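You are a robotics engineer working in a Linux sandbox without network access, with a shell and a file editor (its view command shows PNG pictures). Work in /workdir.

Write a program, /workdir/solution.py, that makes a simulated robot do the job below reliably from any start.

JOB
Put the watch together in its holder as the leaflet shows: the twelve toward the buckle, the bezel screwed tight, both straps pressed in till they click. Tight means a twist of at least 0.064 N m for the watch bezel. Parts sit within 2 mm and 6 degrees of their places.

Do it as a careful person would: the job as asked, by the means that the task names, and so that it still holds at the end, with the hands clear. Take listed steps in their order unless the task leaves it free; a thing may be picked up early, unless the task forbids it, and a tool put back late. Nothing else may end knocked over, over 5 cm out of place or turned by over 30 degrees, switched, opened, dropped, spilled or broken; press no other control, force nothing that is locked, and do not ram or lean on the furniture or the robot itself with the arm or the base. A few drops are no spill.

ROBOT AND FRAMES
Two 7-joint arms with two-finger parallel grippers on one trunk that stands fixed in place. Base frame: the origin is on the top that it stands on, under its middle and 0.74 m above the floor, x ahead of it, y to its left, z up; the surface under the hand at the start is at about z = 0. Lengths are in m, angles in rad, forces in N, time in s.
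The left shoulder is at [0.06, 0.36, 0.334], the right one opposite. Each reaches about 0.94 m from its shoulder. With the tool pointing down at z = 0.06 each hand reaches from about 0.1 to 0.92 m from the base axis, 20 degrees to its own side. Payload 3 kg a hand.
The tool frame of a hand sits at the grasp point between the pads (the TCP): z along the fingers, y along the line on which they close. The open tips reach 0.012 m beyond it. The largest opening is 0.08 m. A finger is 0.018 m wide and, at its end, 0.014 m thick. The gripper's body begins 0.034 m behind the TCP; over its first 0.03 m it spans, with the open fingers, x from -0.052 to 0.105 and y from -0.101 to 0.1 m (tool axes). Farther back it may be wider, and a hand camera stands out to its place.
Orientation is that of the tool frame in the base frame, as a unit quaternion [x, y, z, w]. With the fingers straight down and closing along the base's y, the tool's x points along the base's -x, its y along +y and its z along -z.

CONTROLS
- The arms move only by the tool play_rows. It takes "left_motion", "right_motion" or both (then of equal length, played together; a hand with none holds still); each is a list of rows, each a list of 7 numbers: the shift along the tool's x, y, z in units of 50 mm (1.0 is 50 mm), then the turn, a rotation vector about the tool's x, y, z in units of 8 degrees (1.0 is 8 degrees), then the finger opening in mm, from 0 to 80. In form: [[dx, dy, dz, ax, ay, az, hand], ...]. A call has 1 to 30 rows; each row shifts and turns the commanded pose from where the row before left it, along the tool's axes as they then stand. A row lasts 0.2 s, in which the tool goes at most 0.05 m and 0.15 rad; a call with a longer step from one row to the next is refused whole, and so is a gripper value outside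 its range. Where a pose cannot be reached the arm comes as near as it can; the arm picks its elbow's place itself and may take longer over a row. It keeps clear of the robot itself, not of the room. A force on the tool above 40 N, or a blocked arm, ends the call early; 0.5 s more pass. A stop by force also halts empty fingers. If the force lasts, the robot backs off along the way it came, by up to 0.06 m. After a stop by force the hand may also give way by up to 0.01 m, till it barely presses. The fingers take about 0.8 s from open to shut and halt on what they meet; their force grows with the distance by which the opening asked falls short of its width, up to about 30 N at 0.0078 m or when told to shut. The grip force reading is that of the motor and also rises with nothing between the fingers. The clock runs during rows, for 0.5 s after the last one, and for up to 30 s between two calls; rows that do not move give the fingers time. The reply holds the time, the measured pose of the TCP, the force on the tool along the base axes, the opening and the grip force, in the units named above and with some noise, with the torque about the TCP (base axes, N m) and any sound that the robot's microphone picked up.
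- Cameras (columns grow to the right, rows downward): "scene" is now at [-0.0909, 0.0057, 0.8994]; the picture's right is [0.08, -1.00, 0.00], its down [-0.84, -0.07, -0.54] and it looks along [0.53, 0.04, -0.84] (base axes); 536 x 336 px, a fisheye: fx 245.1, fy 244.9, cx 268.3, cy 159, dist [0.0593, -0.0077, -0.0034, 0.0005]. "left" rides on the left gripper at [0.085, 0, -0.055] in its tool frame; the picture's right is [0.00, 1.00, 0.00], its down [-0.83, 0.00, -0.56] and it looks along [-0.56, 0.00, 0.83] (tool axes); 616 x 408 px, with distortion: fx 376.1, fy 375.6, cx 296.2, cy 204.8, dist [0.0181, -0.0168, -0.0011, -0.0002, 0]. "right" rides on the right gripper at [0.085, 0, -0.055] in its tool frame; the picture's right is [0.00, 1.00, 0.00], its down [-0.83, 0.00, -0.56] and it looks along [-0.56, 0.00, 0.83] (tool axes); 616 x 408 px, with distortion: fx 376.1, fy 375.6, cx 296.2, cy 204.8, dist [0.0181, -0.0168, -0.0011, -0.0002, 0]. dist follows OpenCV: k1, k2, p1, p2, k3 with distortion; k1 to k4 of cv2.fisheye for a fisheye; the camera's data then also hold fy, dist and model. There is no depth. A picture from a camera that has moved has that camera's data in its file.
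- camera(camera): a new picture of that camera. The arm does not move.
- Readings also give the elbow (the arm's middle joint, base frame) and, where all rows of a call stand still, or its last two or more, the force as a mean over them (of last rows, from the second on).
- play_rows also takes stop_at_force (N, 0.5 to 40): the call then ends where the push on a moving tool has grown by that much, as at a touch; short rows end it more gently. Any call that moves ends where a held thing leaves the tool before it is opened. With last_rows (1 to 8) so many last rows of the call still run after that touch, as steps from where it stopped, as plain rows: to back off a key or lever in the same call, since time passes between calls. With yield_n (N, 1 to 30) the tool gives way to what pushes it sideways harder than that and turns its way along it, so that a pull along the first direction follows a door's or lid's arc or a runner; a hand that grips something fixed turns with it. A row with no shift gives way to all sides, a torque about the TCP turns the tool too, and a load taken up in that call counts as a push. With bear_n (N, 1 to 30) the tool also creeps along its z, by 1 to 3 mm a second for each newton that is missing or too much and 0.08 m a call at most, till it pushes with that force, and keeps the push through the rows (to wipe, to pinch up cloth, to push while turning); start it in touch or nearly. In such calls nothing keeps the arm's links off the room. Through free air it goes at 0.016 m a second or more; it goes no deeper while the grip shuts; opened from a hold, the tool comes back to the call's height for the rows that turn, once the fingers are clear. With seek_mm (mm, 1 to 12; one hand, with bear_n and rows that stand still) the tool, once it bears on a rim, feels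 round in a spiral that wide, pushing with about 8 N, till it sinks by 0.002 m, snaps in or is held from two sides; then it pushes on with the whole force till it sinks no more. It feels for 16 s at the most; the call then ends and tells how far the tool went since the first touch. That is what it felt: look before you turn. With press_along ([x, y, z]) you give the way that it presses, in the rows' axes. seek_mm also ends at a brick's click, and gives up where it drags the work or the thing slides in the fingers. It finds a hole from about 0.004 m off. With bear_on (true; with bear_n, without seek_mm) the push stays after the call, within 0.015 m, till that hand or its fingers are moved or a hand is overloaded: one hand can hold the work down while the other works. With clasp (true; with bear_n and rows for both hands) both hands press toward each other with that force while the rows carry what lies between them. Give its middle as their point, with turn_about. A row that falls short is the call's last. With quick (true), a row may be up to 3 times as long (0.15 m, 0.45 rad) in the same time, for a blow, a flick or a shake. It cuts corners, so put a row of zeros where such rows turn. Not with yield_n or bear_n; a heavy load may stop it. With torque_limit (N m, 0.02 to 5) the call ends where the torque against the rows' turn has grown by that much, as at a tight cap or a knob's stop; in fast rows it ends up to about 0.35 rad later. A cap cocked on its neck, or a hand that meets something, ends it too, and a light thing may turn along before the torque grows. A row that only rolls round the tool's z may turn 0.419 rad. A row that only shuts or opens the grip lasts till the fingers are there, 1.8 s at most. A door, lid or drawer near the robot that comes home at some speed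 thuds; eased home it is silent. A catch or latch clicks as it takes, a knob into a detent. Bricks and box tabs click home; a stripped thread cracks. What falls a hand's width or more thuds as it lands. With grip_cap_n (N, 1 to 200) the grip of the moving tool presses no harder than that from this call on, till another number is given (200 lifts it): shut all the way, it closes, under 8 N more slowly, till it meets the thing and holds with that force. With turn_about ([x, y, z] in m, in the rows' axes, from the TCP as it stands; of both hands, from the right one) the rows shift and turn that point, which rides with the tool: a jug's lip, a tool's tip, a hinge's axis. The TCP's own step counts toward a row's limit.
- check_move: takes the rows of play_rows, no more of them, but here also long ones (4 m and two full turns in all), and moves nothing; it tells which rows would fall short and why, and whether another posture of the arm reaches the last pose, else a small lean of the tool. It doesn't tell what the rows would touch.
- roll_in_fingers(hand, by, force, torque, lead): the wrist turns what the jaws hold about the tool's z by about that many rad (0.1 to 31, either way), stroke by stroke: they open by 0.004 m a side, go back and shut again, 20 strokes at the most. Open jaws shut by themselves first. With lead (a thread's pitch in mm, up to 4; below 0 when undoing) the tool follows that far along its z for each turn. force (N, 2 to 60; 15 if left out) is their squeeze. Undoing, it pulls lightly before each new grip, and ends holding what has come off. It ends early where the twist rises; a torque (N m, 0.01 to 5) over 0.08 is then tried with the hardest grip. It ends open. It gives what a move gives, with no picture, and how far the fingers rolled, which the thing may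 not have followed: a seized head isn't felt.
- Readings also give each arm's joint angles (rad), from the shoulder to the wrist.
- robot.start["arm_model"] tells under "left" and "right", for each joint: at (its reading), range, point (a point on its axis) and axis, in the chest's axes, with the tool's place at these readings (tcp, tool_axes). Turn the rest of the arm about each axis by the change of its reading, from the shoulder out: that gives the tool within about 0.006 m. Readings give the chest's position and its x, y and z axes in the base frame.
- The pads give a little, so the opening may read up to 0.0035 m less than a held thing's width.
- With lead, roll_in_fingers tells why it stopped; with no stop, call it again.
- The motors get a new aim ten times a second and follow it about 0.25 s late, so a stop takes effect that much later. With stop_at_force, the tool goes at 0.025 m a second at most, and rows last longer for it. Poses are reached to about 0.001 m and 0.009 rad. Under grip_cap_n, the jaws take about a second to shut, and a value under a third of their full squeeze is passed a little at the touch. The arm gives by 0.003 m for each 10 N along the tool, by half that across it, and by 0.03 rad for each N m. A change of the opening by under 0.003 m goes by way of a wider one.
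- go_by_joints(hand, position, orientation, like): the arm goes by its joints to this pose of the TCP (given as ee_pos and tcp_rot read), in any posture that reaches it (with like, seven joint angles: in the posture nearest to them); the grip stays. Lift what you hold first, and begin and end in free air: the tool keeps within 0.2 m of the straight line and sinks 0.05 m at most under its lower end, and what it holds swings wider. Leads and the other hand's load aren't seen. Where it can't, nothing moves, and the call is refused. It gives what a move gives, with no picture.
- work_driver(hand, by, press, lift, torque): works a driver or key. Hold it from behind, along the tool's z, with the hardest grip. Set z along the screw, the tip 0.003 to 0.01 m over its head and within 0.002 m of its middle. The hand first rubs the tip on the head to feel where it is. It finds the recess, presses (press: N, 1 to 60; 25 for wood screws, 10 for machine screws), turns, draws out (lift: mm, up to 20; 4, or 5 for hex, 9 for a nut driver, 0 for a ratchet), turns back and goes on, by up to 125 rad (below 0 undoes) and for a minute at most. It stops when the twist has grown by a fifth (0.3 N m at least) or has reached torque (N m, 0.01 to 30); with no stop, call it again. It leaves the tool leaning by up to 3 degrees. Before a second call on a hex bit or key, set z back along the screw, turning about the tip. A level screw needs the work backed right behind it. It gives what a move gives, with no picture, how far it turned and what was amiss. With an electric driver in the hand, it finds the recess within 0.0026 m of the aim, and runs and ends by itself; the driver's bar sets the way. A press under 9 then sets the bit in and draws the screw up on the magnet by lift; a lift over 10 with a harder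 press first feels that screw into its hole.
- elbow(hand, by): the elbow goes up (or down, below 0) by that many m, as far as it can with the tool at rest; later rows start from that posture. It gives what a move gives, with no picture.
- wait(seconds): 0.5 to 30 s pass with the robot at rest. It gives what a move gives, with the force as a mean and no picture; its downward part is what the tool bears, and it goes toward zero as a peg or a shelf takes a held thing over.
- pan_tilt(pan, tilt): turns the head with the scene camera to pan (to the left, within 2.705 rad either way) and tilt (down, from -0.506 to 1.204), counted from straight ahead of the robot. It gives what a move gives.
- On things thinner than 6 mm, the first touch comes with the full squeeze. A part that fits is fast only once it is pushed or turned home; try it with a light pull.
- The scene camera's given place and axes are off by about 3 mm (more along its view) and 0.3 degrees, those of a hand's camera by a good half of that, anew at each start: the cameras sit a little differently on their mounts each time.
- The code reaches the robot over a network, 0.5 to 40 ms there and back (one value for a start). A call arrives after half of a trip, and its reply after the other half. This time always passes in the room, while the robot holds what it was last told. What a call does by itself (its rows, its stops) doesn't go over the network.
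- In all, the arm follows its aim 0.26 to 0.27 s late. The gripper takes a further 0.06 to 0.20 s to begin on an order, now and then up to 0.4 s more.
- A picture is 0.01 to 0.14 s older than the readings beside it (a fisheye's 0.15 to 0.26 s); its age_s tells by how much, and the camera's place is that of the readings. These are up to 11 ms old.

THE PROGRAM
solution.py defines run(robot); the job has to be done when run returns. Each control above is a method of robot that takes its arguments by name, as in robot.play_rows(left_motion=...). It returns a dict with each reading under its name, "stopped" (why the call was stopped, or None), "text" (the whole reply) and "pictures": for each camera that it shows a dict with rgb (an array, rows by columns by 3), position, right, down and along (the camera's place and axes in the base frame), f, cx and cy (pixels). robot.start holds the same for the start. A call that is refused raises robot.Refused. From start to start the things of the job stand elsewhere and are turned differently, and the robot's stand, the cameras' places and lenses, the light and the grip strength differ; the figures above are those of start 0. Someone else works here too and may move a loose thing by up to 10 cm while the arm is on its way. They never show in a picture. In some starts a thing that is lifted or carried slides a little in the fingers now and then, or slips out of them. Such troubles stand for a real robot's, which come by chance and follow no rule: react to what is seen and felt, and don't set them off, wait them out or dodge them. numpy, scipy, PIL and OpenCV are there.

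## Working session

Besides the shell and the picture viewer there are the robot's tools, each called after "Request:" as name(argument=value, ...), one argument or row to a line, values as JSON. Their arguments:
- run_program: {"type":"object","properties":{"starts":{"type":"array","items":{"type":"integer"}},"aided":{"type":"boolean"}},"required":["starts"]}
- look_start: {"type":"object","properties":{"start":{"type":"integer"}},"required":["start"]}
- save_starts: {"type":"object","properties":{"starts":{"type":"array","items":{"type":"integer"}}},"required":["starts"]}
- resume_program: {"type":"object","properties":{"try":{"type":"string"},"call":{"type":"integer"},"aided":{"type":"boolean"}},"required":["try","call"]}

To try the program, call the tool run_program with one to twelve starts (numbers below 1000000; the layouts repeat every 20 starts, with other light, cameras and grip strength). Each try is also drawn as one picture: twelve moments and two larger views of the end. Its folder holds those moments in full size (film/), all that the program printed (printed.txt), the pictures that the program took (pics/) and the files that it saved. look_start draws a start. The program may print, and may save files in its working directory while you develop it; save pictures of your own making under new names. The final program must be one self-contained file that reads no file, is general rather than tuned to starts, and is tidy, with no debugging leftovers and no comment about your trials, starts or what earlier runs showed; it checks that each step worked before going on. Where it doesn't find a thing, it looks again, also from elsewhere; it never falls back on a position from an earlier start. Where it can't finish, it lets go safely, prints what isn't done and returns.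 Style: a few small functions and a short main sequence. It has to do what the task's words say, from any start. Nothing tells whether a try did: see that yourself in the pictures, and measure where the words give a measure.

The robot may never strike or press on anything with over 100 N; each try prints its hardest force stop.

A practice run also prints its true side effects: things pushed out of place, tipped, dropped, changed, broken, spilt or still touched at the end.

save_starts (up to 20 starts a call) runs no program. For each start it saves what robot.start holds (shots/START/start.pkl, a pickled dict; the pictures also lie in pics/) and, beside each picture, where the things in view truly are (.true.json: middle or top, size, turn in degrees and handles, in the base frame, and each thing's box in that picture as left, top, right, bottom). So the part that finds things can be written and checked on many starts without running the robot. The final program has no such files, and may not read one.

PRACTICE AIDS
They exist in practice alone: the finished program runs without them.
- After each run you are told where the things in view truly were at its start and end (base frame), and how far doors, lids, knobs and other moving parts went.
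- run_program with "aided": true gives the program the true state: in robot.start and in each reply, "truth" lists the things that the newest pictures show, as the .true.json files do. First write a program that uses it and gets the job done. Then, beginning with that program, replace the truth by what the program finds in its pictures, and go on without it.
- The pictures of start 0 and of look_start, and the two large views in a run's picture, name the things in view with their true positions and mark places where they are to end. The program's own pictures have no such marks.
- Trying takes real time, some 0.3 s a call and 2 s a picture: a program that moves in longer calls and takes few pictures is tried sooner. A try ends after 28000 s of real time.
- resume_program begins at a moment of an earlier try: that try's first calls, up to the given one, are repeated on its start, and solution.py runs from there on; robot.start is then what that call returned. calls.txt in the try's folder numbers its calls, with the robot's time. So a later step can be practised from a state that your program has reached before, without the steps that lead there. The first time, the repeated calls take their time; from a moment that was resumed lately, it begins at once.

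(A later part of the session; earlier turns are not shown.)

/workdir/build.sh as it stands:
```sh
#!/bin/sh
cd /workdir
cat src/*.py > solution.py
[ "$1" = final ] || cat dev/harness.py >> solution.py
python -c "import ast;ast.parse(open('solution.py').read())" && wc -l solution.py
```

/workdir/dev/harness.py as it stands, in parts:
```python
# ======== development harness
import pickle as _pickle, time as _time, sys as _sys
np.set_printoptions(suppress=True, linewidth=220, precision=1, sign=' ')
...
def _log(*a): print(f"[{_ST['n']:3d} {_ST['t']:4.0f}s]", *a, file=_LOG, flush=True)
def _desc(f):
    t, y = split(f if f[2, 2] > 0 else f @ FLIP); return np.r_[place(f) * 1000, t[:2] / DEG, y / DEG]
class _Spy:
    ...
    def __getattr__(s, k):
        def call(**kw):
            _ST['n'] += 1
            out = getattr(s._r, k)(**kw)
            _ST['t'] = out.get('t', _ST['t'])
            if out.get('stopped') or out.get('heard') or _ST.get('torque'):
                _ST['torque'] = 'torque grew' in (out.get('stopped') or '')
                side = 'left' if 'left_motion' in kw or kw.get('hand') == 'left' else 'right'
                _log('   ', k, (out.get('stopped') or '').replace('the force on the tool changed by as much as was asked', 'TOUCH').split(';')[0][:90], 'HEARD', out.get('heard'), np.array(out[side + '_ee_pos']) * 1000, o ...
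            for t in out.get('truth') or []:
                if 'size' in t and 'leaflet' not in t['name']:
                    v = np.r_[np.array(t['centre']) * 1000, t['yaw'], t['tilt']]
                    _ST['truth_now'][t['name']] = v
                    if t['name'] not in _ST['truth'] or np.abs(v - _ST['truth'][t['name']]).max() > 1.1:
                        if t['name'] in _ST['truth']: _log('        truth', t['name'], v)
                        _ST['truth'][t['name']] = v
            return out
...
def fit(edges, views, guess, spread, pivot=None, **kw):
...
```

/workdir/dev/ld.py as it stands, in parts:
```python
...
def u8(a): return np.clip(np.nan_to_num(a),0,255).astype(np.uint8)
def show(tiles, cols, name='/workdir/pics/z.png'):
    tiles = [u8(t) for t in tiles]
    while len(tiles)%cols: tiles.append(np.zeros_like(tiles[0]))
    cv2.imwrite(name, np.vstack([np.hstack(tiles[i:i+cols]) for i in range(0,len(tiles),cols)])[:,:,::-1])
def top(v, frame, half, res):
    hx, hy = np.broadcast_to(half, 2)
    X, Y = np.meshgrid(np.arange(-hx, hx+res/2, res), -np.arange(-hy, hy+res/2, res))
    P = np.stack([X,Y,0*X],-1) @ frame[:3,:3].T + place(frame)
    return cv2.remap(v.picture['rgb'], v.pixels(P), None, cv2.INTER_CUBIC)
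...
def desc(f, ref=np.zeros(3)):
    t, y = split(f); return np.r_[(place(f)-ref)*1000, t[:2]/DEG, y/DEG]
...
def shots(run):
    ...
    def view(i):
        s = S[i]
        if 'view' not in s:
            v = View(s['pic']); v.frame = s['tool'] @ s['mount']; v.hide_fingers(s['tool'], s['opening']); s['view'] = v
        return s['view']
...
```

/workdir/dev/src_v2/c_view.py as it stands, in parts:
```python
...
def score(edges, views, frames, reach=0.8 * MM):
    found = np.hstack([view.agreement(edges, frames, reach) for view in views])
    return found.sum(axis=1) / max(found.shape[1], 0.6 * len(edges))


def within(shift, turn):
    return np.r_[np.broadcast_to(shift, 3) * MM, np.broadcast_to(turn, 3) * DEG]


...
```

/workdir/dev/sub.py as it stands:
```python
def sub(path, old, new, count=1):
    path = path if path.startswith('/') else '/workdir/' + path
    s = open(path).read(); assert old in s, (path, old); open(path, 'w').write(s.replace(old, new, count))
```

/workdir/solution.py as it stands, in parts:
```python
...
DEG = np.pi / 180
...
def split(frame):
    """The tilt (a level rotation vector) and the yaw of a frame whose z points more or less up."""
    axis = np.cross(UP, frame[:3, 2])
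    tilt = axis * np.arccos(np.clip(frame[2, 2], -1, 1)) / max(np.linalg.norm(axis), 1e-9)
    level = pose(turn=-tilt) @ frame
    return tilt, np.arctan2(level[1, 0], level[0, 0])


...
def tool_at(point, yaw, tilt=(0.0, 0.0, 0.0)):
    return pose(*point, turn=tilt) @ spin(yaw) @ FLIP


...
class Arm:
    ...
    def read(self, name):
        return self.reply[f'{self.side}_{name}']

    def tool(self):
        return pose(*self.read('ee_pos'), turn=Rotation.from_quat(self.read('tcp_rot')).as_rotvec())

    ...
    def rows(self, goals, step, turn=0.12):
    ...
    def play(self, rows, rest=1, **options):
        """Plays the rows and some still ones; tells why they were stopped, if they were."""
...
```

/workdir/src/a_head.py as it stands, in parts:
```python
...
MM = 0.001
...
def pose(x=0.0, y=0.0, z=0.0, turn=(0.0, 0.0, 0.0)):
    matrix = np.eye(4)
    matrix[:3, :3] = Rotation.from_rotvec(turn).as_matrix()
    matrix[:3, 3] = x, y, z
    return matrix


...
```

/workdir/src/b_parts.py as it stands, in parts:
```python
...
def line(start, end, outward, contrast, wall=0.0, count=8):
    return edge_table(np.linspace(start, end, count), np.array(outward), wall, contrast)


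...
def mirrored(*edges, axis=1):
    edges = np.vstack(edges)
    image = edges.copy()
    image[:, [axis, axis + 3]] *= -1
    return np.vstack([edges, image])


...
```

Request:
run_program(
  starts=[54,74],
  aided=true,
)

```text
start 54: the program crashed; ended at 453 s after 394 calls; force stops 0; side effects: none; picture: runs/047_start54/film.png
truly, at the start (base frame, m): watch movement middle [0.303, 0.3, 0.026], turned -115.0 degrees; watch bezel middle [0.243, 0.032, 0.027], turned -90.0 degrees; buckle strap middle [0.367, 0.087, 0.024], turned -90.0 degrees; long watch strap middle [0.367, 0.311, 0.023], turned -90.0 degrees; watch leaflet middle [0.53, 0.145, 0.133], turned -86.0 degrees; watch board middle [0.288, 0.2, 0.018], turned -90.0 degrees; open watch case middle [0.236, 0.2, 0.035], turned -90.0 degrees; pink polishing cloth middle [0.341, -0.284, 0.04]; cloth basket middle [0.423, -0.3, 0.04], turned -90.0 degrees
truly, at the end (base frame, m): movement spacer ring middle [0.239, 0.365, 0.025], turned -90.0 degrees; watch movement middle [0.299, 0.3, 0.026], turned -115.0 degrees; watch glass middle [0.31, 0.2, 0.024], turned -90.0 degrees; watch bezel middle [0.242, 0.032, 0.027], turned -89.0 degrees; long watch strap middle [0.235, 0.291, 0.033], turned -95.0 degrees; open watch case middle [0.234, 0.2, 0.035], turned -90.0 degrees; watch board middle [0.285, 0.2, 0.018], turned -90.0 degrees; watch leaflet middle [0.53, 0.145, 0.133], turned -86.0 degrees
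[ 20.1  20.1  20.1  20.1] tilt [ 0.  0.  0.  0.] z -3.3 tool 36.3 None [238. 290.  33. -91.   0.]
-2 0 12 [ 20.8  20.8  20.8  20.8] tilt [ 0.  0.  0.  0.] z -7.0 tool 40.1 None [238. 290.  33. -91.   0.]
-6 0 12 [ 20.4  20.4  20.4  20.4] tilt [ 0.  0.  0.  0.] z -3.1 tool 36.6 None [239. 291.  33. -91.   0.]
-2 0 12 [ 20.6  20.6  20.6  20.6] tilt [ 0.  0.  0.  0.] z -6.2 tool 39.4 None [239. 289.  33. -91.   0.]
-6 0 12 [ 20.7  20.7  20.7  20.7] tilt [ 0.  0.  0.  0.] z -3.1 tool 35.9 None [239. 290.  33. -92.   0.]
-2 0 12 [ 20.2  20.2  20.2  20.2] tilt [ 0.  0.  0.  0.] z -7.9 tool 40.5 None [237. 289.  33. -93.   0.]
-6 0 12 [ 20.5  20.5  20.5  20.5] tilt [ 0.  1.  1.  1.] z -2.4 tool 35.2 None [237. 290.  33. -93.   0.]
-2 0 12 [ 20.4  20.3  20.3  20.3] tilt [ 0.  0.  0.  0.] z -7.0 tool 40.6 None [237. 291.  33. -93.   0.]
-6 0 12 [ 20.4  20.2  20.2  20.2] tilt [ 0.  0.  0.  0.] z -1.9 tool 35.4 None [236. 289.  33. -93.   0.]
-2 0 12 [ 20.6  20.4  20.4  20.4] tilt [ 0.  0.  0.  0.] z -7.5 tool 40.8 None [236. 288.  33. -93.   0.]
-6 0 12 [ 20.5  20.5  20.5  20.5] tilt [ 0.  0.  0.  0.] z -3.1 tool 35.6 None [235. 289.  33. -93.   0.]
-2 0 12 [ 20.9  20.9  20.9  20.9] tilt [ 0.  0.  0.  0.] z -7.1 tool 39.9 None [235. 289.  33. -93.   0.]
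-6 0 12 [ 20.2  20.2  20.2  20.2] tilt [ 0.  0.  0.  0.] z -3.7 tool 36.4 None [235. 289.  33. -94.   0.]
-2 0 12 [ 20.5  20.5  20.5  20.5] tilt [ 0.  0.  0.  0.] z -6.1 tool 39.5 None [235. 290.  33. -94.   0.]
-6 0 12 [ 20.5  20.3  20.3  20.3] tilt [ 0.  0.  0.  0.] z -2.6 tool 36.1 None [235. 291.  33. -94.   0.]
-2 0 12 [ 20.5  20.5  20.5  20.5] tilt [ 1.  1.  1.  1.] z -6.4 tool 39.5 None [235. 291.  33. -95.   0.]
calls 394 robot s 453 real s 568
Traceback (most recent call last):
  File "solution.py", line 1039, in run
    try: _run(_Spy(robot))
         ~~~~^^^^^^^^^^^^^
  File "solution.py", line 1062, in _run
    arm.width = 34.0; arm.move(at_height(tool, HOVER)); arm.move(tool, step=0.008); arm.settle(tool, (1, 0.5, 0.7))
                                                        ~~~~~~~~^^^^^^^^^^^^^^^^^^
  File "solution.py", line 395, in move
    raise Trouble(f'the {self.side} hand did not get where it should ({stopped})')
<run_path>.Trouble: the right hand did not get where it should (None)

start 74: the program crashed; ended at 153 s after 112 calls; force stops 0; side effects: none; picture: runs/047_start74/film.png
truly, at the start (base frame, m): watch movement middle [0.303, 0.3, 0.026], turned -115.0 degrees; watch glass middle [0.313, 0.2, 0.024], turned -90.0 degrees; watch bezel middle [0.243, 0.032, 0.027], turned -90.0 degrees; buckle strap middle [0.367, 0.087, 0.024], turned -90.0 degrees; long watch strap middle [0.367, 0.311, 0.023], turned -90.0 degrees; watch leaflet middle [0.53, 0.145, 0.133], turned -86.0 degrees; open watch case middle [0.236, 0.2, 0.035], turned -90.0 degrees; watch board middle [0.288, 0.2, 0.018], turned -90.0 degrees
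truly, at the end (base frame, m): movement spacer ring middle [0.243, 0.365, 0.025], turned -90.0 degrees; watch movement middle [0.303, 0.3, 0.026], turned -115.0 degrees; watch glass middle [0.313, 0.2, 0.024], turned -90.0 degrees; watch bezel middle [0.243, 0.032, 0.027], turned -90.0 degrees; buckle strap middle [0.367, 0.087, 0.024], turned -90.0 degrees; long watch strap middle [0.234, 0.291, 0.033], turned -92.0 degrees; open watch case middle [0.236, 0.2, 0.035], turned -90.0 degrees; watch board middle [0.288, 0.2, 0.018], turned -90.0 degrees; watch leaflet middle [0.53, 0.145, 0.133], turned -86.0 degrees
-6 0 12 [ 20.3  20.3  20.3  20.3] tilt [ 0.  0.  0.  0.] z -3.2 tool 36.9 None [236. 290.  33. -91.   0.]
-2 0 12 [ 20.8  20.8  20.7  20.7] tilt [ 0.  0.  0.  0.] z -6.7 tool 40.0 None [236. 290.  33. -91.   0.]
-6 0 12 [ 20.5   0.2   0.2   0.2] tilt [ 0.  0.  0.  0.] z -14.1 tool 36.7 None [234. 291.  33. -92.   0.]
calls 112 robot s 153 real s 222
Traceback (most recent call last):
  File "solution.py", line 1039, in run
    try: _run(_Spy(robot))
         ~~~~^^^^^^^^^^^^^
  File "solution.py", line 1059, in _run
    if not bench.locate(part) or apart(part.frame, bench.seat(part)) > 25 * MM: print('gone', truth()); return
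           ~~~~~~~~~~~~^^^^^^
  File "solution.py", line 605, in locate
    if self.confirm(thing, guess):
       ~~~~~~~~~~~~^^^^^^^^^^^^^^
  File "solution.py", line 579, in confirm
    views = self.close_up(thing, guess)
  File "solution.py", line 560, in close_up
    return self.pictures(routes)
           ~~~~~~~~~~~~~^^^^^^^^
  File "solution.py", line 541, in pictures
    self.arm.move(tool)
    ~~~~~~~~~~~~~^^^^^^
  File "solution.py", line 395, in move
    raise Trouble(f'the {self.side} hand did not get where it should ({stopped})')
<run_path>.Trouble: the right hand did not get where it should (None)
```

```bash
cd /workdir; cut -c1-110 runs/047_start54/printed.txt; echo; cut -c1-110 runs/047_start74/printed.txt
```

```text
long strap: it slipped out of the fingers
-6 0 12 [ 20.1  20.1  20.1  20.1] tilt [ 0.  0.  0.  0.] z -3.3 tool 36.3 None [238. 290.  33. -91.   0.]
-2 0 12 [ 20.8  20.8  20.8  20.8] tilt [ 0.  0.  0.  0.] z -7.0 tool 40.1 None [238. 290.  33. -91.   0.]
-6 0 12 [ 20.4  20.4  20.4  20.4] tilt [ 0.  0.  0.  0.] z -3.1 tool 36.6 None [239. 291.  33. -91.   0.]
-2 0 12 [ 20.6  20.6  20.6  20.6] tilt [ 0.  0.  0.  0.] z -6.2 tool 39.4 None [239. 289.  33. -91.   0.]
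-6 0 12 [ 20.7  20.7  20.7  20.7] tilt [ 0.  0.  0.  0.] z -3.1 tool 35.9 None [239. 290.  33. -92.   0.]
-2 0 12 [ 20.2  20.2  20.2  20.2] tilt [ 0.  0.  0.  0.] z -7.9 tool 40.5 None [237. 289.  33. -93.   0.]
-6 0 12 [ 20.5  20.5  20.5  20.5] tilt [ 0.  1.  1.  1.] z -2.4 tool 35.2 None [237. 290.  33. -93.   0.]
-2 0 12 [ 20.4  20.3  20.3  20.3] tilt [ 0.  0.  0.  0.] z -7.0 tool 40.6 None [237. 291.  33. -93.   0.]
-6 0 12 [ 20.4  20.2  20.2  20.2] tilt [ 0.  0.  0.  0.] z -1.9 tool 35.4 None [236. 289.  33. -93.   0.]
-2 0 12 [ 20.6  20.4  20.4  20.4] tilt [ 0.  0.  0.  0.] z -7.5 tool 40.8 None [236. 288.  33. -93.   0.]
-6 0 12 [ 20.5  20.5  20.5  20.5] tilt [ 0.  0.  0.  0.] z -3.1 tool 35.6 None [235. 289.  33. -93.   0.]
-2 0 12 [ 20.9  20.9  20.9  20.9] tilt [ 0.  0.  0.  0.] z -7.1 tool 39.9 None [235. 289.  33. -93.   0.]
-6 0 12 [ 20.2  20.2  20.2  20.2] tilt [ 0.  0.  0.  0.] z -3.7 tool 36.4 None [235. 289.  33. -94.   0.]
-2 0 12 [ 20.5  20.5  20.5  20.5] tilt [ 0.  0.  0.  0.] z -6.1 tool 39.5 None [235. 290.  33. -94.   0.]
-6 0 12 [ 20.5  20.3  20.3  20.3] tilt [ 0.  0.  0.  0.] z -2.6 tool 36.1 None [235. 291.  33. -94.   0.]
-2 0 12 [ 20.5  20.5  20.5  20.5] tilt [ 1.  1.  1.  1.] z -6.4 tool 39.5 None [235. 291.  33. -95.   0.]
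calls 394 robot s 453 real s 568
Traceback (most recent call last):
  File "solution.py", line 1039, in run
    try: _run(_Spy(robot))
         ~~~~^^^^^^^^^^^^^
  File "solution.py", line 1062, in _run
    arm.width = 34.0; arm.move(at_height(tool, HOVER)); arm.move(tool, step=0.008); arm.settle(tool, (1, 0.5, 
                                                        ~~~~~~~~^^^^^^^^^^^^^^^^^^
  File "solution.py", line 395, in move
    raise Trouble(f'the {self.side} hand did not get where it should ({stopped})')
<run_path>.Trouble: the right hand did not get where it should (None)

-6 0 12 [ 20.3  20.3  20.3  20.3] tilt [ 0.  0.  0.  0.] z -3.2 tool 36.9 None [236. 290.  33. -91.   0.]
-2 0 12 [ 20.8  20.8  20.7  20.7] tilt [ 0.  0.  0.  0.] z -6.7 tool 40.0 None [236. 290.  33. -91.   0.]
-6 0 12 [ 20.5   0.2   0.2   0.2] tilt [ 0.  0.  0.  0.] z -14.1 tool 36.7 None [234. 291.  33. -92.   0.]
calls 112 robot s 153 real s 222
Traceback (most recent call last):
  File "solution.py", line 1039, in run
    try: _run(_Spy(robot))
         ~~~~^^^^^^^^^^^^^
  File "solution.py", line 1059, in _run
    if not bench.locate(part) or apart(part.frame, bench.seat(part)) > 25 * MM: print('gone', truth()); return
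           ~~~~~~~~~~~~^^^^^^
  File "solution.py", line 605, in locate
    if self.confirm(thing, guess):
       ~~~~~~~~~~~~^^^^^^^^^^^^^^
  File "solution.py", line 579, in confirm
    views = self.close_up(thing, guess)
  File "solution.py", line 560, in close_up
    return self.pictures(routes)
           ~~~~~~~~~~~~~^^^^^^^^
  File "solution.py", line 541, in pictures
    self.arm.move(tool)
    ~~~~~~~~~~~~~^^^^^^
  File "solution.py", line 395, in move
    raise Trouble(f'the {self.side} hand did not get where it should ({stopped})')
<run_path>.Trouble: the right hand did not get where it should (None)
```

```bash
cd /workdir; tail -22 runs/047_start74/log.txt | cut -c1-200 | head -12; tail -12 runs/047_start74/calls.txt;  tail -16 runs/047_start54/log.txt | cut -c1-200 | head -6; python - <<'EOF'
import sys; sys.path.insert(0,'dev')
from sub import sub
sub('dev/harness.py', "            if out.get('stopped') or out.get('heard') or _ST.get('torque'):",
"""            extra = [l for l in str(out.get('text')).split('\\n') if l and not _KNOWN.match(l)]
            if extra and k != 'check_move' and not out.get('stopped') or 'limit' in str(out.get('stopped')): _log('    TEXT', k, out.get('stopped'), extra)
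            if k == 'check_move' and 'every row is in reach' not in out['text']: _log('    CHECK', [a for a in kw], out['text'][:300])
            if out.get('stopped') or out.get('heard') or _ST.get('torque'):""")
sub('dev/harness.py', "import pickle as _pickle, time as _time, sys as _sys", "import pickle as _pickle, time as _time, sys as _sys, re as _re\n_KNOWN = _re.compile(r'(t|left_.*?|right_.*?|chest .*?|head pan, tilt|.* joints allow .*?):')")
EOF
./build.sh; cat >> solution.py <<'EOF'

def _run(robot):
    r = robot.play_rows(left_motion=[[0] * 6 + [80]] * 3, right_motion=[[0] * 6 + [80]] * 3)
    print(r['text'])
    robot.start = dict(r, pictures={s: robot.camera(camera=s)['pictures'][s] for s in ('left', 'right')})
    arm = Arm(robot, 'right')
    for x, y in ((0.234, 0.29), (0.184, 0.27), (0.284, 0.27), (0.184, 0.27), (0.234, 0.26), (0.184, 0.31), (0.284, 0.31), (0.234, 0.2), (0.184, 0.27)):
        goal = tool_at((x, y, 0.09), 90 * DEG)
        print(robot.check_move(right_motion=arm.rows([goal], 0.15, 0.6))['text'][:300])
        arm.play(arm.rows([goal], 0.04)); print(x, y, _desc(arm.tool()), arm.read('joint angles'), arm.read('elbow'))
EOF
```

```text
[ 68  108s]   fit LONG_STRAP [ 234.8  237.1   30.2    0.5    3.6   88.7] q=0.95 moved [-1.1  0.1 -0.3] [ 0.1  0.6 -0.4] q0=0.90
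[ 75  117s]     settle right 5 calls, err [ 0.1  0.   0.3] at [ 235.2  261.    40.     0.2    0.2   89.1] 
[ 76  119s]     grip 0 0.0208 10.0 [-0.5, -0.1, 0.4] [0.0, 0.05, -0.02] right [ 1.3  0.7  0.   1.8 -0.   0.6 -0.3]
[ 77  120s]         truth long watch strap [236. 291.  44. -91.   0.]
[ 80  125s]         truth long watch strap [236. 290.  33. -91.   0.]
[ 81  126s]     grip 34 0.0336 0.1 [-0.3, 0.1, -0.7] [0.01, 0.03, 0.0] right [ 1.3  0.7  0.   1.8 -0.   0.6 -0.3]
[ 93  132s]   fit LONG_STRAP [ 234.4  236.8   30.3    0.5    3.8   88.3] q=0.95 moved [-0.4 -0.3  0.1] [-0.   0.2 -0.4] q0=0.94
[ 95  136s]     settle right 0 calls, err [ 0.4  0.  -0.4] at [234.7 260.4  36.9  -0.2  -0.2  88.4] 
[ 96  138s]     grip 0 0.0205 9.7 [-0.2, -1.0, -0.4] [0.02, 0.0, 0.02] right [ 1.3  0.7  0.   1.8 -0.   0.6 -0.2]
[ 97  140s]     play_rows stopped in row 5 (right hand): the held thing left the tool HEARD None [ 235.1  260.5   47.1] [-1.1, 1.0, 0.0] [-0.01, 0.0, 0.01] 0.0002 [ 1.3  0.7  0.   1.8 -0.   0.6 -0.2]
[101  147s]         truth long watch strap [234. 291.  33. -92.   0.]
[101  147s]     grip 34 0.034 0.0 [-1.1, 0.0, 0.1] [-0.01, 0.01, 0.0] right [ 1.3  0.7  0.   1.8 -0.   0.6 -0.2]
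101 146.7 s play_rows
102 148.0 s play_rows
103 149.0 s play_rows
104 149.0 s check_move
105 149.8 s go_by_joints
106 149.8 s check_move
107 149.8 s check_move
108 149.8 s check_move
109 149.8 s check_move
110 151.9 s play_rows
111 151.9 s camera
112 153.4 s play_rows
[375  436s]     grip 0 0.0205 9.1 [-0.2, 0.3, -0.2] [0.01, -0.01, 0.01] right [ 1.1  0.7  0.2  1.8 -0.2  0.6 -0. ]
[376  437s]         truth watch movement [ 299.  300.   26. -115.    0.]
[376  437s]         truth long watch strap [235. 292.  43. -95.   1.]
[379  442s]         truth long watch strap [235. 291.  33. -95.   1.]
[380  443s]     grip 34 0.0337 0.1 [-0.2, -0.1, -1.0] [0.01, 0.01, 0.04] right [ 1.1  0.7  0.2  1.8 -0.2  0.6 -0. ]
[392  450s]   fit LONG_STRAP [ 230.1  238.1   29.7    0.6    3.7   85. ] q=0.93 moved [-0.3 -0.1  0.2] [-0.1  0.1 -0.3] q0=0.93
1047 solution.py
```

Request:
resume_program(
  try="047_start74",
  call=112,
  aided=true,
)

```text
start 74: the program ran to its end; ended at 164 s after 21 calls; force stops 0; side effects: none; picture: runs/048_start74/film.png
truly, at the start (base frame, m): watch movement middle [0.303, 0.3, 0.026], turned -115.0 degrees; watch glass middle [0.313, 0.2, 0.024], turned -90.0 degrees; watch bezel middle [0.243, 0.032, 0.027], turned -90.0 degrees; buckle strap middle [0.367, 0.087, 0.024], turned -90.0 degrees; long watch strap middle [0.367, 0.311, 0.023], turned -90.0 degrees; watch leaflet middle [0.53, 0.145, 0.133], turned -86.0 degrees; open watch case middle [0.236, 0.2, 0.035], turned -90.0 degrees; watch board middle [0.288, 0.2, 0.018], turned -90.0 degrees
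truly, at the end (base frame, m): movement spacer ring middle [0.243, 0.365, 0.025], turned -90.0 degrees; watch movement middle [0.303, 0.3, 0.026], turned -115.0 degrees; watch glass middle [0.313, 0.2, 0.024], turned -90.0 degrees; watch bezel middle [0.243, 0.032, 0.027], turned -90.0 degrees; buckle strap middle [0.367, 0.087, 0.024], turned -90.0 degrees; long watch strap middle [0.236, 0.29, 0.033], turned -92.0 degrees; open watch case middle [0.236, 0.2, 0.035], turned -90.0 degrees; watch board middle [0.288, 0.2, 0.018], turned -90.0 degrees; watch leaflet middle [0.53, 0.145, 0.133], turned -86.0 degrees
ition: [0.0001, -0.0001, 0.3341]
chest axes: [[1.0, 0.0, 0.0], [0.0, 1.0, 0.0], [0.0, 0.0, 1.0]]
head pan, tilt: [0.15, 1.152]
right hand would fall short: row 2 (row 2: the arm would meet the robot's body; short by 0.014 m and 0.262 rad; no clear posture reaches the last pose from here; it does with the tool turned by [0.0, 0.262, 0.0] rad about the base axes)
0.234 0.29 [ 223.2  284.3   91.2    0.1    0.1  105. ] [1.079, 0.691, 0.271, 1.744, -0.251, 0.742, -0.356] [0.1675, -0.12, 0.5241]
right hand would fall short: row 1 (row 1: the arm would meet the robot's body; short by 0.042 m and 0.244 rad; no clear posture reaches the last pose from here; it does with the tool turned by [0.0, 0.524, 0.0] rad about the base axes)
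0.184 0.27 [ 223.2  284.3   91.2    0.1    0.1  105. ] [1.079, 0.691, 0.271, 1.744, -0.253, 0.742, -0.356] [0.1675, -0.12, 0.5241]
every row is in reach
0.284 0.27 [ 283.6  270.4   89.4    0.1    0.1   89.8] [1.038, 0.695, 0.213, 1.726, -0.201, 0.74, -0.216] [0.1784, -0.123, 0.5221]
right hand would fall short: row 1 (row 1: the arm would meet the robot's body; short by 0.052 m and 0.0 rad; no clear posture reaches the last pose from here; it does with the tool turned by [0.0, 0.524, 0.0] rad about the base axes)
0.184 0.27 [235.2 271.   89.8   0.1  -0.1  89.8] [1.093, 0.66, 0.225, 1.792, -0.211, 0.71, -0.136] [0.1599, -0.1246, 0.5364]
every row is in reach
0.234 0.26 [234.  259.1  90.6   0.2  -0.   89.8] [1.082, 0.63, 0.229, 1.843, -0.209, 0.689, -0.14] [0.1633, -0.1295, 0.5425]
right hand would fall short: row 1 (row 1: the arm would meet the robot's body; short by 0.065 m and 0.0 rad; no clear posture reaches the last pose from here)
0.184 0.31 [ 228.9  264.8   90.8    0.     0.    89.8] [1.093, 0.641, 0.229, 1.824, -0.211, 0.7, -0.129] [0.159, -0.1262, 0.5397]
every row is in reach
0.284 0.31 [283.1 310.4  89.3  -0.1   0.1  90.4] [1.07, 0.803, 0.218, 1.531, -0.211, 0.834, -0.211] [0.182, -0.1035, 0.4949]
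every row is in reach
0.234 0.2 [232.9 200.2  89.8   0.1  -0.1  89.9] [1.047, 0.499, 0.22, 2.079, -0.194, 0.579, -0.166] [0.1566, -0.1591, 0.5746]
right hand would fall short: row 1 (row 1: the arm would meet the robot's body; short by 0.029 m and 0.0 rad; no clear posture reaches the last pose from here; it does with the tool turned by [0.0, 0.524, 0.0] rad about the base axes)
0.184 0.27 [200.2 246.7  88.7  -0.2  -0.1  89.8] [1.124, 0.586, 0.225, 1.927, -0.208, 0.653, -0.089] [0.1456, -0.1324, 0.5536]
calls 21 robot s 164 real s 17
```

```bash
cd /workdir; cut -c1-400 runs/048_start74/printed.txt; cut -c1-400 runs/048_start74/log.txt | head -30
```

```text
t: 153.6
left_ee_pos: [0.3999, 0.42, 0.5796]
left_tcp_rot: [-0.002, 1.0, -0.001, -0.002]
left_force: [0.3, 0.0, 0.5]
left_mean force: [-0.04, 0.24, 0.0]
left_ft_torque: [0.01, 0.04, -0.01]
left_opening: 0.0798
left_finger_force: 0.0
left_joint angles: [0.12, -0.604, -0.185, 1.993, -0.105, 1.749, -0.047]
left_elbow: [-0.0493, 0.3892, 0.6415]
right_ee_pos: [0.1968, 0.2792, 0.089]
right_tcp_rot: [0.923, -0.386, -0.001, 0.0]
right_force: [-0.2, -0.2, 0.5]
right_mean force: [0.17, -0.01, 0.15]
right_ft_torque: [-0.04, -0.03, 0.02]
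right_opening: 0.0801
right_finger_force: 0.1
right_joint angles: [1.023, 0.684, 0.367, 1.789, -0.344, 0.731, -0.778]
right_elbow: [0.171, -0.1234, 0.5283]
left joints allow a turn about the tool's z of: [4.189, -0.175]
right joints allow a turn about the tool's z of: [0.349, -0.873]
chest position: [0.0001, -0.0001, 0.3341]
chest axes: [[1.0, 0.0, 0.0], [0.0, 1.0, 0.0], [0.0, 0.0, 1.0]]
head pan, tilt: [0.15, 1.152]
right hand would fall short: row 2 (row 2: the arm would meet the robot's body; short by 0.014 m and 0.262 rad; no clear posture reaches the last pose from here; it does with the tool turned by [0.0, 0.262, 0.0] rad about the base axes)
0.234 0.29 [ 223.2  284.3   91.2    0.1    0.1  105. ] [1.079, 0.691, 0.271, 1.744, -0.251, 0.742, -0.356] [0.1675, -0.12, 0.5241]
right hand would fall short: row 1 (row 1: the arm would meet the robot's body; short by 0.042 m and 0.244 rad; no clear posture reaches the last pose from here; it does with the tool turned by [0.0, 0.524, 0.0] rad about the base axes)
0.184 0.27 [ 223.2  284.3   91.2    0.1    0.1  105. ] [1.079, 0.691, 0.271, 1.744, -0.253, 0.742, -0.356] [0.1675, -0.12, 0.5241]
every row is in reach
0.284 0.27 [ 283.6  270.4   89.4    0.1    0.1   89.8] [1.038, 0.695, 0.213, 1.726, -0.201, 0.74, -0.216] [0.1784, -0.123, 0.5221]
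right hand would fall short: row 1 (row 1: the arm would meet the robot's body; short by 0.052 m and 0.0 rad; no clear posture reaches the last pose from here; it does with the tool turned by [0.0, 0.524, 0.0] rad about the base axes)
0.184 0.27 [235.2 271.   89.8   0.1  -0.1  89.8] [1.093, 0.66, 0.225, 1.792, -0.211, 0.71, -0.136] [0.1599, -0.1246, 0.5364]
every row is in reach
0.234 0.26 [234.  259.1  90.6   0.2  -0.   89.8] [1.082, 0.63, 0.229, 1.843, -0.209, 0.689, -0.14] [0.1633, -0.1295, 0.5425]
right hand would fall short: row 1 (row 1: the arm would meet the robot's body; short by 0.065 m and 0.0 rad; no clear posture reaches the last pose from here)
0.184 0.31 [ 228.9  264.8   90.8    0.     0.    89.8] [1.093, 0.641, 0.229, 1.824, -0.211, 0.7, -0.129] [0.159, -0.1262, 0.5397]
every row is in reach
0.284 0.31 [283.1 310.4  89.3  -0.1   0.1  90.4] [1.07, 0.803, 0.218, 1.531, -0.211, 0.834, -0.211] [0.182, -0.1035, 0.4949]
every row is in reach
0.234 0.2 [232.9 200.2  89.8   0.1  -0.1  89.9] [1.047, 0.499, 0.22, 2.079, -0.194, 0.579, -0.166] [0.1566, -0.1591, 0.5746]
right hand would fall short: row 1 (row 1: the arm would meet the robot's body; short by 0.029 m and 0.0 rad; no clear posture reaches the last pose from here; it does with the tool turned by [0.0, 0.524, 0.0] rad about the base axes)
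0.184 0.27 [200.2 246.7  88.7  -0.2  -0.1  89.8] [1.124, 0.586, 0.225, 1.927, -0.208, 0.653, -0.089] [0.1456, -0.1324, 0.5536]
calls 21 robot s 164 real s 17
[  2  154s]     TEXT camera None ['taken']
[  3  154s]     TEXT camera None ['taken']
[  3  154s]   fit OPEN_PADS [197.4 277.9  91.1  -0.2   0.3 134.4] q=0.87 moved [ 0.6 -1.3  2.1] [-0.2  0.2 -0.3] q0=0.26
[  4  154s]     CHECK ['right_motion'] right hand would fall short: row 2 (row 2: the arm would meet the robot's body; short by 0.014 m and 0.262 rad; no clear posture reaches the last pose from here; it does with the tool turned by [0.0, 0.262, 0.0] rad about the base axes)
[  5  156s]     TEXT play_rows None ["right hand out of reach, approached as far as the arm can: row 6 (row 6: the arm would meet the robot's body; short by 0.006 m and 0.105 rad)"]
[  6  156s]     CHECK ['right_motion'] right hand would fall short: row 1 (row 1: the arm would meet the robot's body; short by 0.042 m and 0.244 rad; no clear posture reaches the last pose from here; it does with the tool turned by [0.0, 0.524, 0.0] rad about the base axes)
[  7  156s]     TEXT play_rows None ["right hand out of reach, approached as far as the arm can: row 1 (row 1: the arm would meet the robot's body; short by 0.014 m and 0.087 rad)"]
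[ 10  158s]     CHECK ['right_motion'] right hand would fall short: row 1 (row 1: the arm would meet the robot's body; short by 0.052 m and 0.0 rad; no clear posture reaches the last pose from here; it does with the tool turned by [0.0, 0.524, 0.0] rad about the base axes)
[ 11  159s]     TEXT play_rows None ["right hand out of reach, approached as far as the arm can: row 2 (row 2: the arm would meet the robot's body; short by 0.018 m and 0.0 rad)"]
[ 14  160s]     CHECK ['right_motion'] right hand would fall short: row 1 (row 1: the arm would meet the robot's body; short by 0.065 m and 0.0 rad; no clear posture reaches the last pose from here)
[ 15  160s]     TEXT play_rows None ["right hand out of reach, approached as far as the arm can: row 1 (row 1: the arm would meet the robot's body; short by 0.028 m and 0.0 rad)"]
[ 20  163s]     CHECK ['right_motion'] right hand would fall short: row 1 (row 1: the arm would meet the robot's body; short by 0.029 m and 0.0 rad; no clear posture reaches the last pose from here; it does with the tool turned by [0.0, 0.524, 0.0] rad about the base axes)
[ 21  164s]     TEXT play_rows None ["right hand out of reach, approached as far as the arm can: row 3 (row 3: the arm would meet the robot's body; short by 0.027 m and 0.0 rad)"]
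last seen
   watch movement: [ 303.  300.   26. -115.    0.]
   watch glass: [313. 200.  24. -90.   0.]
   watch bezel: [243.  32.  27. -90.   0.]
   buckle strap: [367.  87.  24. -90.   0.]
   long watch strap: [236. 290.  33. -92.   0.]
   open watch case: [236. 200.  35. -90.   0.]
   watch board: [288. 200.  18. -90.   0.]
   movement spacer ring: [243. 365.  25. -90.   0.]
```

```bash
cd /workdir/dev; sed -i "s/if extra and k != 'check_move'/if extra and k not in ('check_move', 'camera')/" harness.py; cat > t41.py <<'EOF'
from ld import *
import os
ST = mirrored(line((9, 8.4, 2.5), (53, 7.5, 2.5), (0, -1, 0), np.array([-4., 6., 6.]), count=40))
runs = sorted(os.path.basename(p) for p in glob.glob('/workdir/runs/0*') if os.path.basename(p)[:3] in ('031','034','037','042','043','047'))
for run in runs:
    try: S,view=shots(run)
    except Exception as e: continue
    out=[]
    for s in S:
        if 'fit' in s and 'STRAP' in s['fit'] and s['q']>0.65 and len(s['views'])==2:
            V=[view(i) for i in s['views']]
            f,q=fit(ST,V,s['frame'],within((0,0.4,0.4),(1,0,0.3)),rounds=10)
            q2=max(score(ST,V,(s['frame']@pose(z=z*MM))[None],0.6*MM)[0] for z in (0,))
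            out.append(f"{s['fit'][0]}{q:.2f}/{q2:.2f}")
    print(run,*out[:14])
EOF
python t41.py
```

```text
031_start21 B0.53/0.38 B0.61/0.39 L0.71/0.58 L0.00/0.00 L0.66/0.49
031_start22 B0.61/0.29 B0.63/0.54 L0.73/0.54 L0.00/0.00 L0.67/0.59
031_start23 B0.64/0.28 B0.00/0.00 B0.57/0.54 L0.72/0.59
031_start25 B0.60/0.35 B0.06/0.04 B0.56/0.53 L0.72/0.58
034_start4 B0.61/0.37 B0.60/0.40 B0.57/0.55 L0.71/0.56 L0.59/0.53 L0.72/0.67 L0.72/0.65
034_start6 B0.61/0.41 B0.49/0.42 B0.59/0.55 B0.57/0.45 L0.73/0.67 L0.57/0.47 L0.74/0.63 L0.74/0.63
034_start7 B0.57/0.32 B0.51/0.45 B0.58/0.54 B0.62/0.48 L0.72/0.63 L0.70/0.60 L0.71/0.60
034_start8 B0.60/0.45 B0.61/0.40 B0.61/0.56 L0.71/0.61 L0.55/0.50 L0.74/0.66 L0.72/0.65
037_start10 B0.61/0.44 B0.60/0.44 B0.60/0.56 L0.69/0.63 L0.54/0.43 L0.72/0.63 L0.71/0.59
037_start11 B0.59/0.34 B0.02/0.03 B0.04/0.03 B0.04/0.03 B0.04/0.04 B0.05/0.03 B0.03/0.00 B0.05/0.03
037_start12 B0.53/0.44 B0.51/0.43 B0.55/0.47 B0.62/0.50 L0.69/0.58 L0.72/0.65 L0.71/0.63
037_start14 B0.58/0.27 B0.61/0.36 B0.56/0.57 L0.73/0.55 L0.57/0.43 L0.65/0.59 L0.76/0.66
037_start15 B0.63/0.37 B0.61/0.55 B0.58/0.52 L0.72/0.60 L0.53/0.45 L0.69/0.52 L0.74/0.58
037_start16 B0.57/0.35 B0.47/0.40 B0.59/0.55 B0.58/0.53 L0.73/0.60 L0.75/0.63 L0.73/0.61
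037_start17 B0.55/0.48 B0.27/0.24 B0.21/0.18 B0.23/0.27 B0.23/0.27 B0.26/0.24 B0.25/0.29 B0.26/0.24
037_start18 B0.62/0.54 B0.48/0.43 B0.55/0.49 B0.58/0.48 L0.72/0.53 L0.57/0.50 L0.74/0.65 L0.72/0.63
037_start19 B0.56/0.43 B0.48/0.40 B0.57/0.48 B0.61/0.41 L0.70/0.61 L0.55/0.50 L0.74/0.68 L0.70/0.65
037_start9 B0.54/0.45 B0.52/0.36 B0.51/0.41 B0.61/0.39 L0.68/0.65 L0.54/0.45 L0.69/0.64 L0.68/0.58
042_start17 B0.53/-0.06 B0.58/0.40 B0.60/0.32 B0.65/0.56 B0.65/0.51 B0.61/0.46 B0.61/0.45 B0.62/0.44 B0.63/0.51 B0.60/0.45 B0.63/0.54 B0.62/0.51 B0.59/0.49 B0.64/0.63
043_start40 B0.57/0.42 B-0.18/-0.11 B-0.21/-0.13 B-0.24/-0.17 B-0.16/-0.08 B-0.13/-0.09 B0.11/0.06 B0.06/0.05 B0.04/0.04 B0.10/0.09 B0.01/0.02 B0.05/0.05 B0.04/0.04 B0.08/0.06
043_start45 B0.63/0.50 B0.59/0.49 B0.59/0.57 L0.74/0.62 L0.48/0.41 L0.73/0.65 L0.73/0.59
043_start48 B0.57/0.34 B0.59/0.46 B0.60/0.55 L0.70/0.64 L0.50/0.40 L0.73/0.65 L0.70/0.57
043_start53 B0.60/0.38 B0.43/0.38 B0.59/0.55 B0.59/0.51 L0.72/0.60 L0.72/0.61 L0.74/0.65
043_start54 B0.60/0.52 B0.58/0.51 B0.61/0.54 L0.69/0.63 L0.45/0.38 L0.62/0.45 L0.47/0.40 L0.62/0.51 L0.67/0.58
043_start57 B0.56/0.33 B0.43/0.34 B0.51/0.40 B0.62/0.42 L0.66/0.63 L0.45/0.36 L0.71/0.65 L0.70/0.63
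043_start63 B0.62/0.38 B0.63/0.56 B0.59/0.56 L0.73/0.64 L0.52/0.45 L0.74/0.64 L0.74/0.65
043_start71 B0.60/0.31 B0.60/0.54 B0.62/0.60 L0.72/0.67 L0.45/0.40 L0.72/0.68 L0.71/0.65
047_start54 L0.69/0.58 L0.70/0.57 L0.59/0.43 L0.59/0.45 L0.59/0.40 L0.62/0.51 L0.59/0.37 L0.53/0.17 L0.62/0.51 L0.60/0.37 L0.56/0.14 L0.56/0.11 L0.56/0.14 L0.54/0.17
047_start74 L0.70/0.56 L0.54/0.18 L0.54/0.14 L0.53/0.12
```

```bash
cd /workdir/dev; cat > t42.py <<'EOF'
from ld import *
ST = mirrored(line((9, 8.4, 2.5), (53, 7.5, 2.5), (0, -1, 0), np.array([-4., 6., 6.]), count=40))
T=[]
for run in ('031_start21','031_start23','031_start25','037_start11','037_start17'):
    S,view=shots(run); k=0
    for s in S:
        if 'fit' in s and 'STRAP' in s['fit'] and s['q']>0.65 and len(s['views'])==2:
            V=[view(i) for i in s['views']]
            f,q=fit(ST,V,s['frame'],within((0,0.4,0.4),(1,0,0.3)),rounds=10)
            if q<0.35 and k<1:
                k+=1; print(run,s['n'],desc(s['frame']),s['hand'],s['q'],S[s['views'][0]]['truth'].get('buckle strap'))
                for v in V:
                    im=u8(top(v, s['frame']@pose(0.05,0,0.0025),(0.06,0.016),0.00015)*1.2).copy(); cv2.putText(im,f"{run} {s['n']}",(5,15),0,0.5,(255,255,0),1); T.append(im)
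show(T,2)
EOF
python t42.py
```

```text
031_start21 294 [ -24.06   -0.59    8.91 -164.54   11.09   -8.65] True 0.9077166958240395 [236. -70.  34. -92.   0.]
031_start23 285 [-23.08   0.62   9.42 168.49  12.99  10.  ] True 0.8918068897482032 [224.  99.  84. -89.   1.]
031_start25 303 [-23.9    0.03   9.85  69.63 164.49 134.4 ] True 0.8035936244043701 [184.  47.  82. -91.   1.]
037_start11 252 [383.54  34.15  12.41  -4.08  15.13 -92.18] False 0.7524659815780744 [384.  -8.  12. -91.   0.]
037_start17 241 [350.78  -9.46   7.89  -0.6    0.64 -94.56] False 0.9052548061587699 [347. -54.  12. -95.   0.]
```

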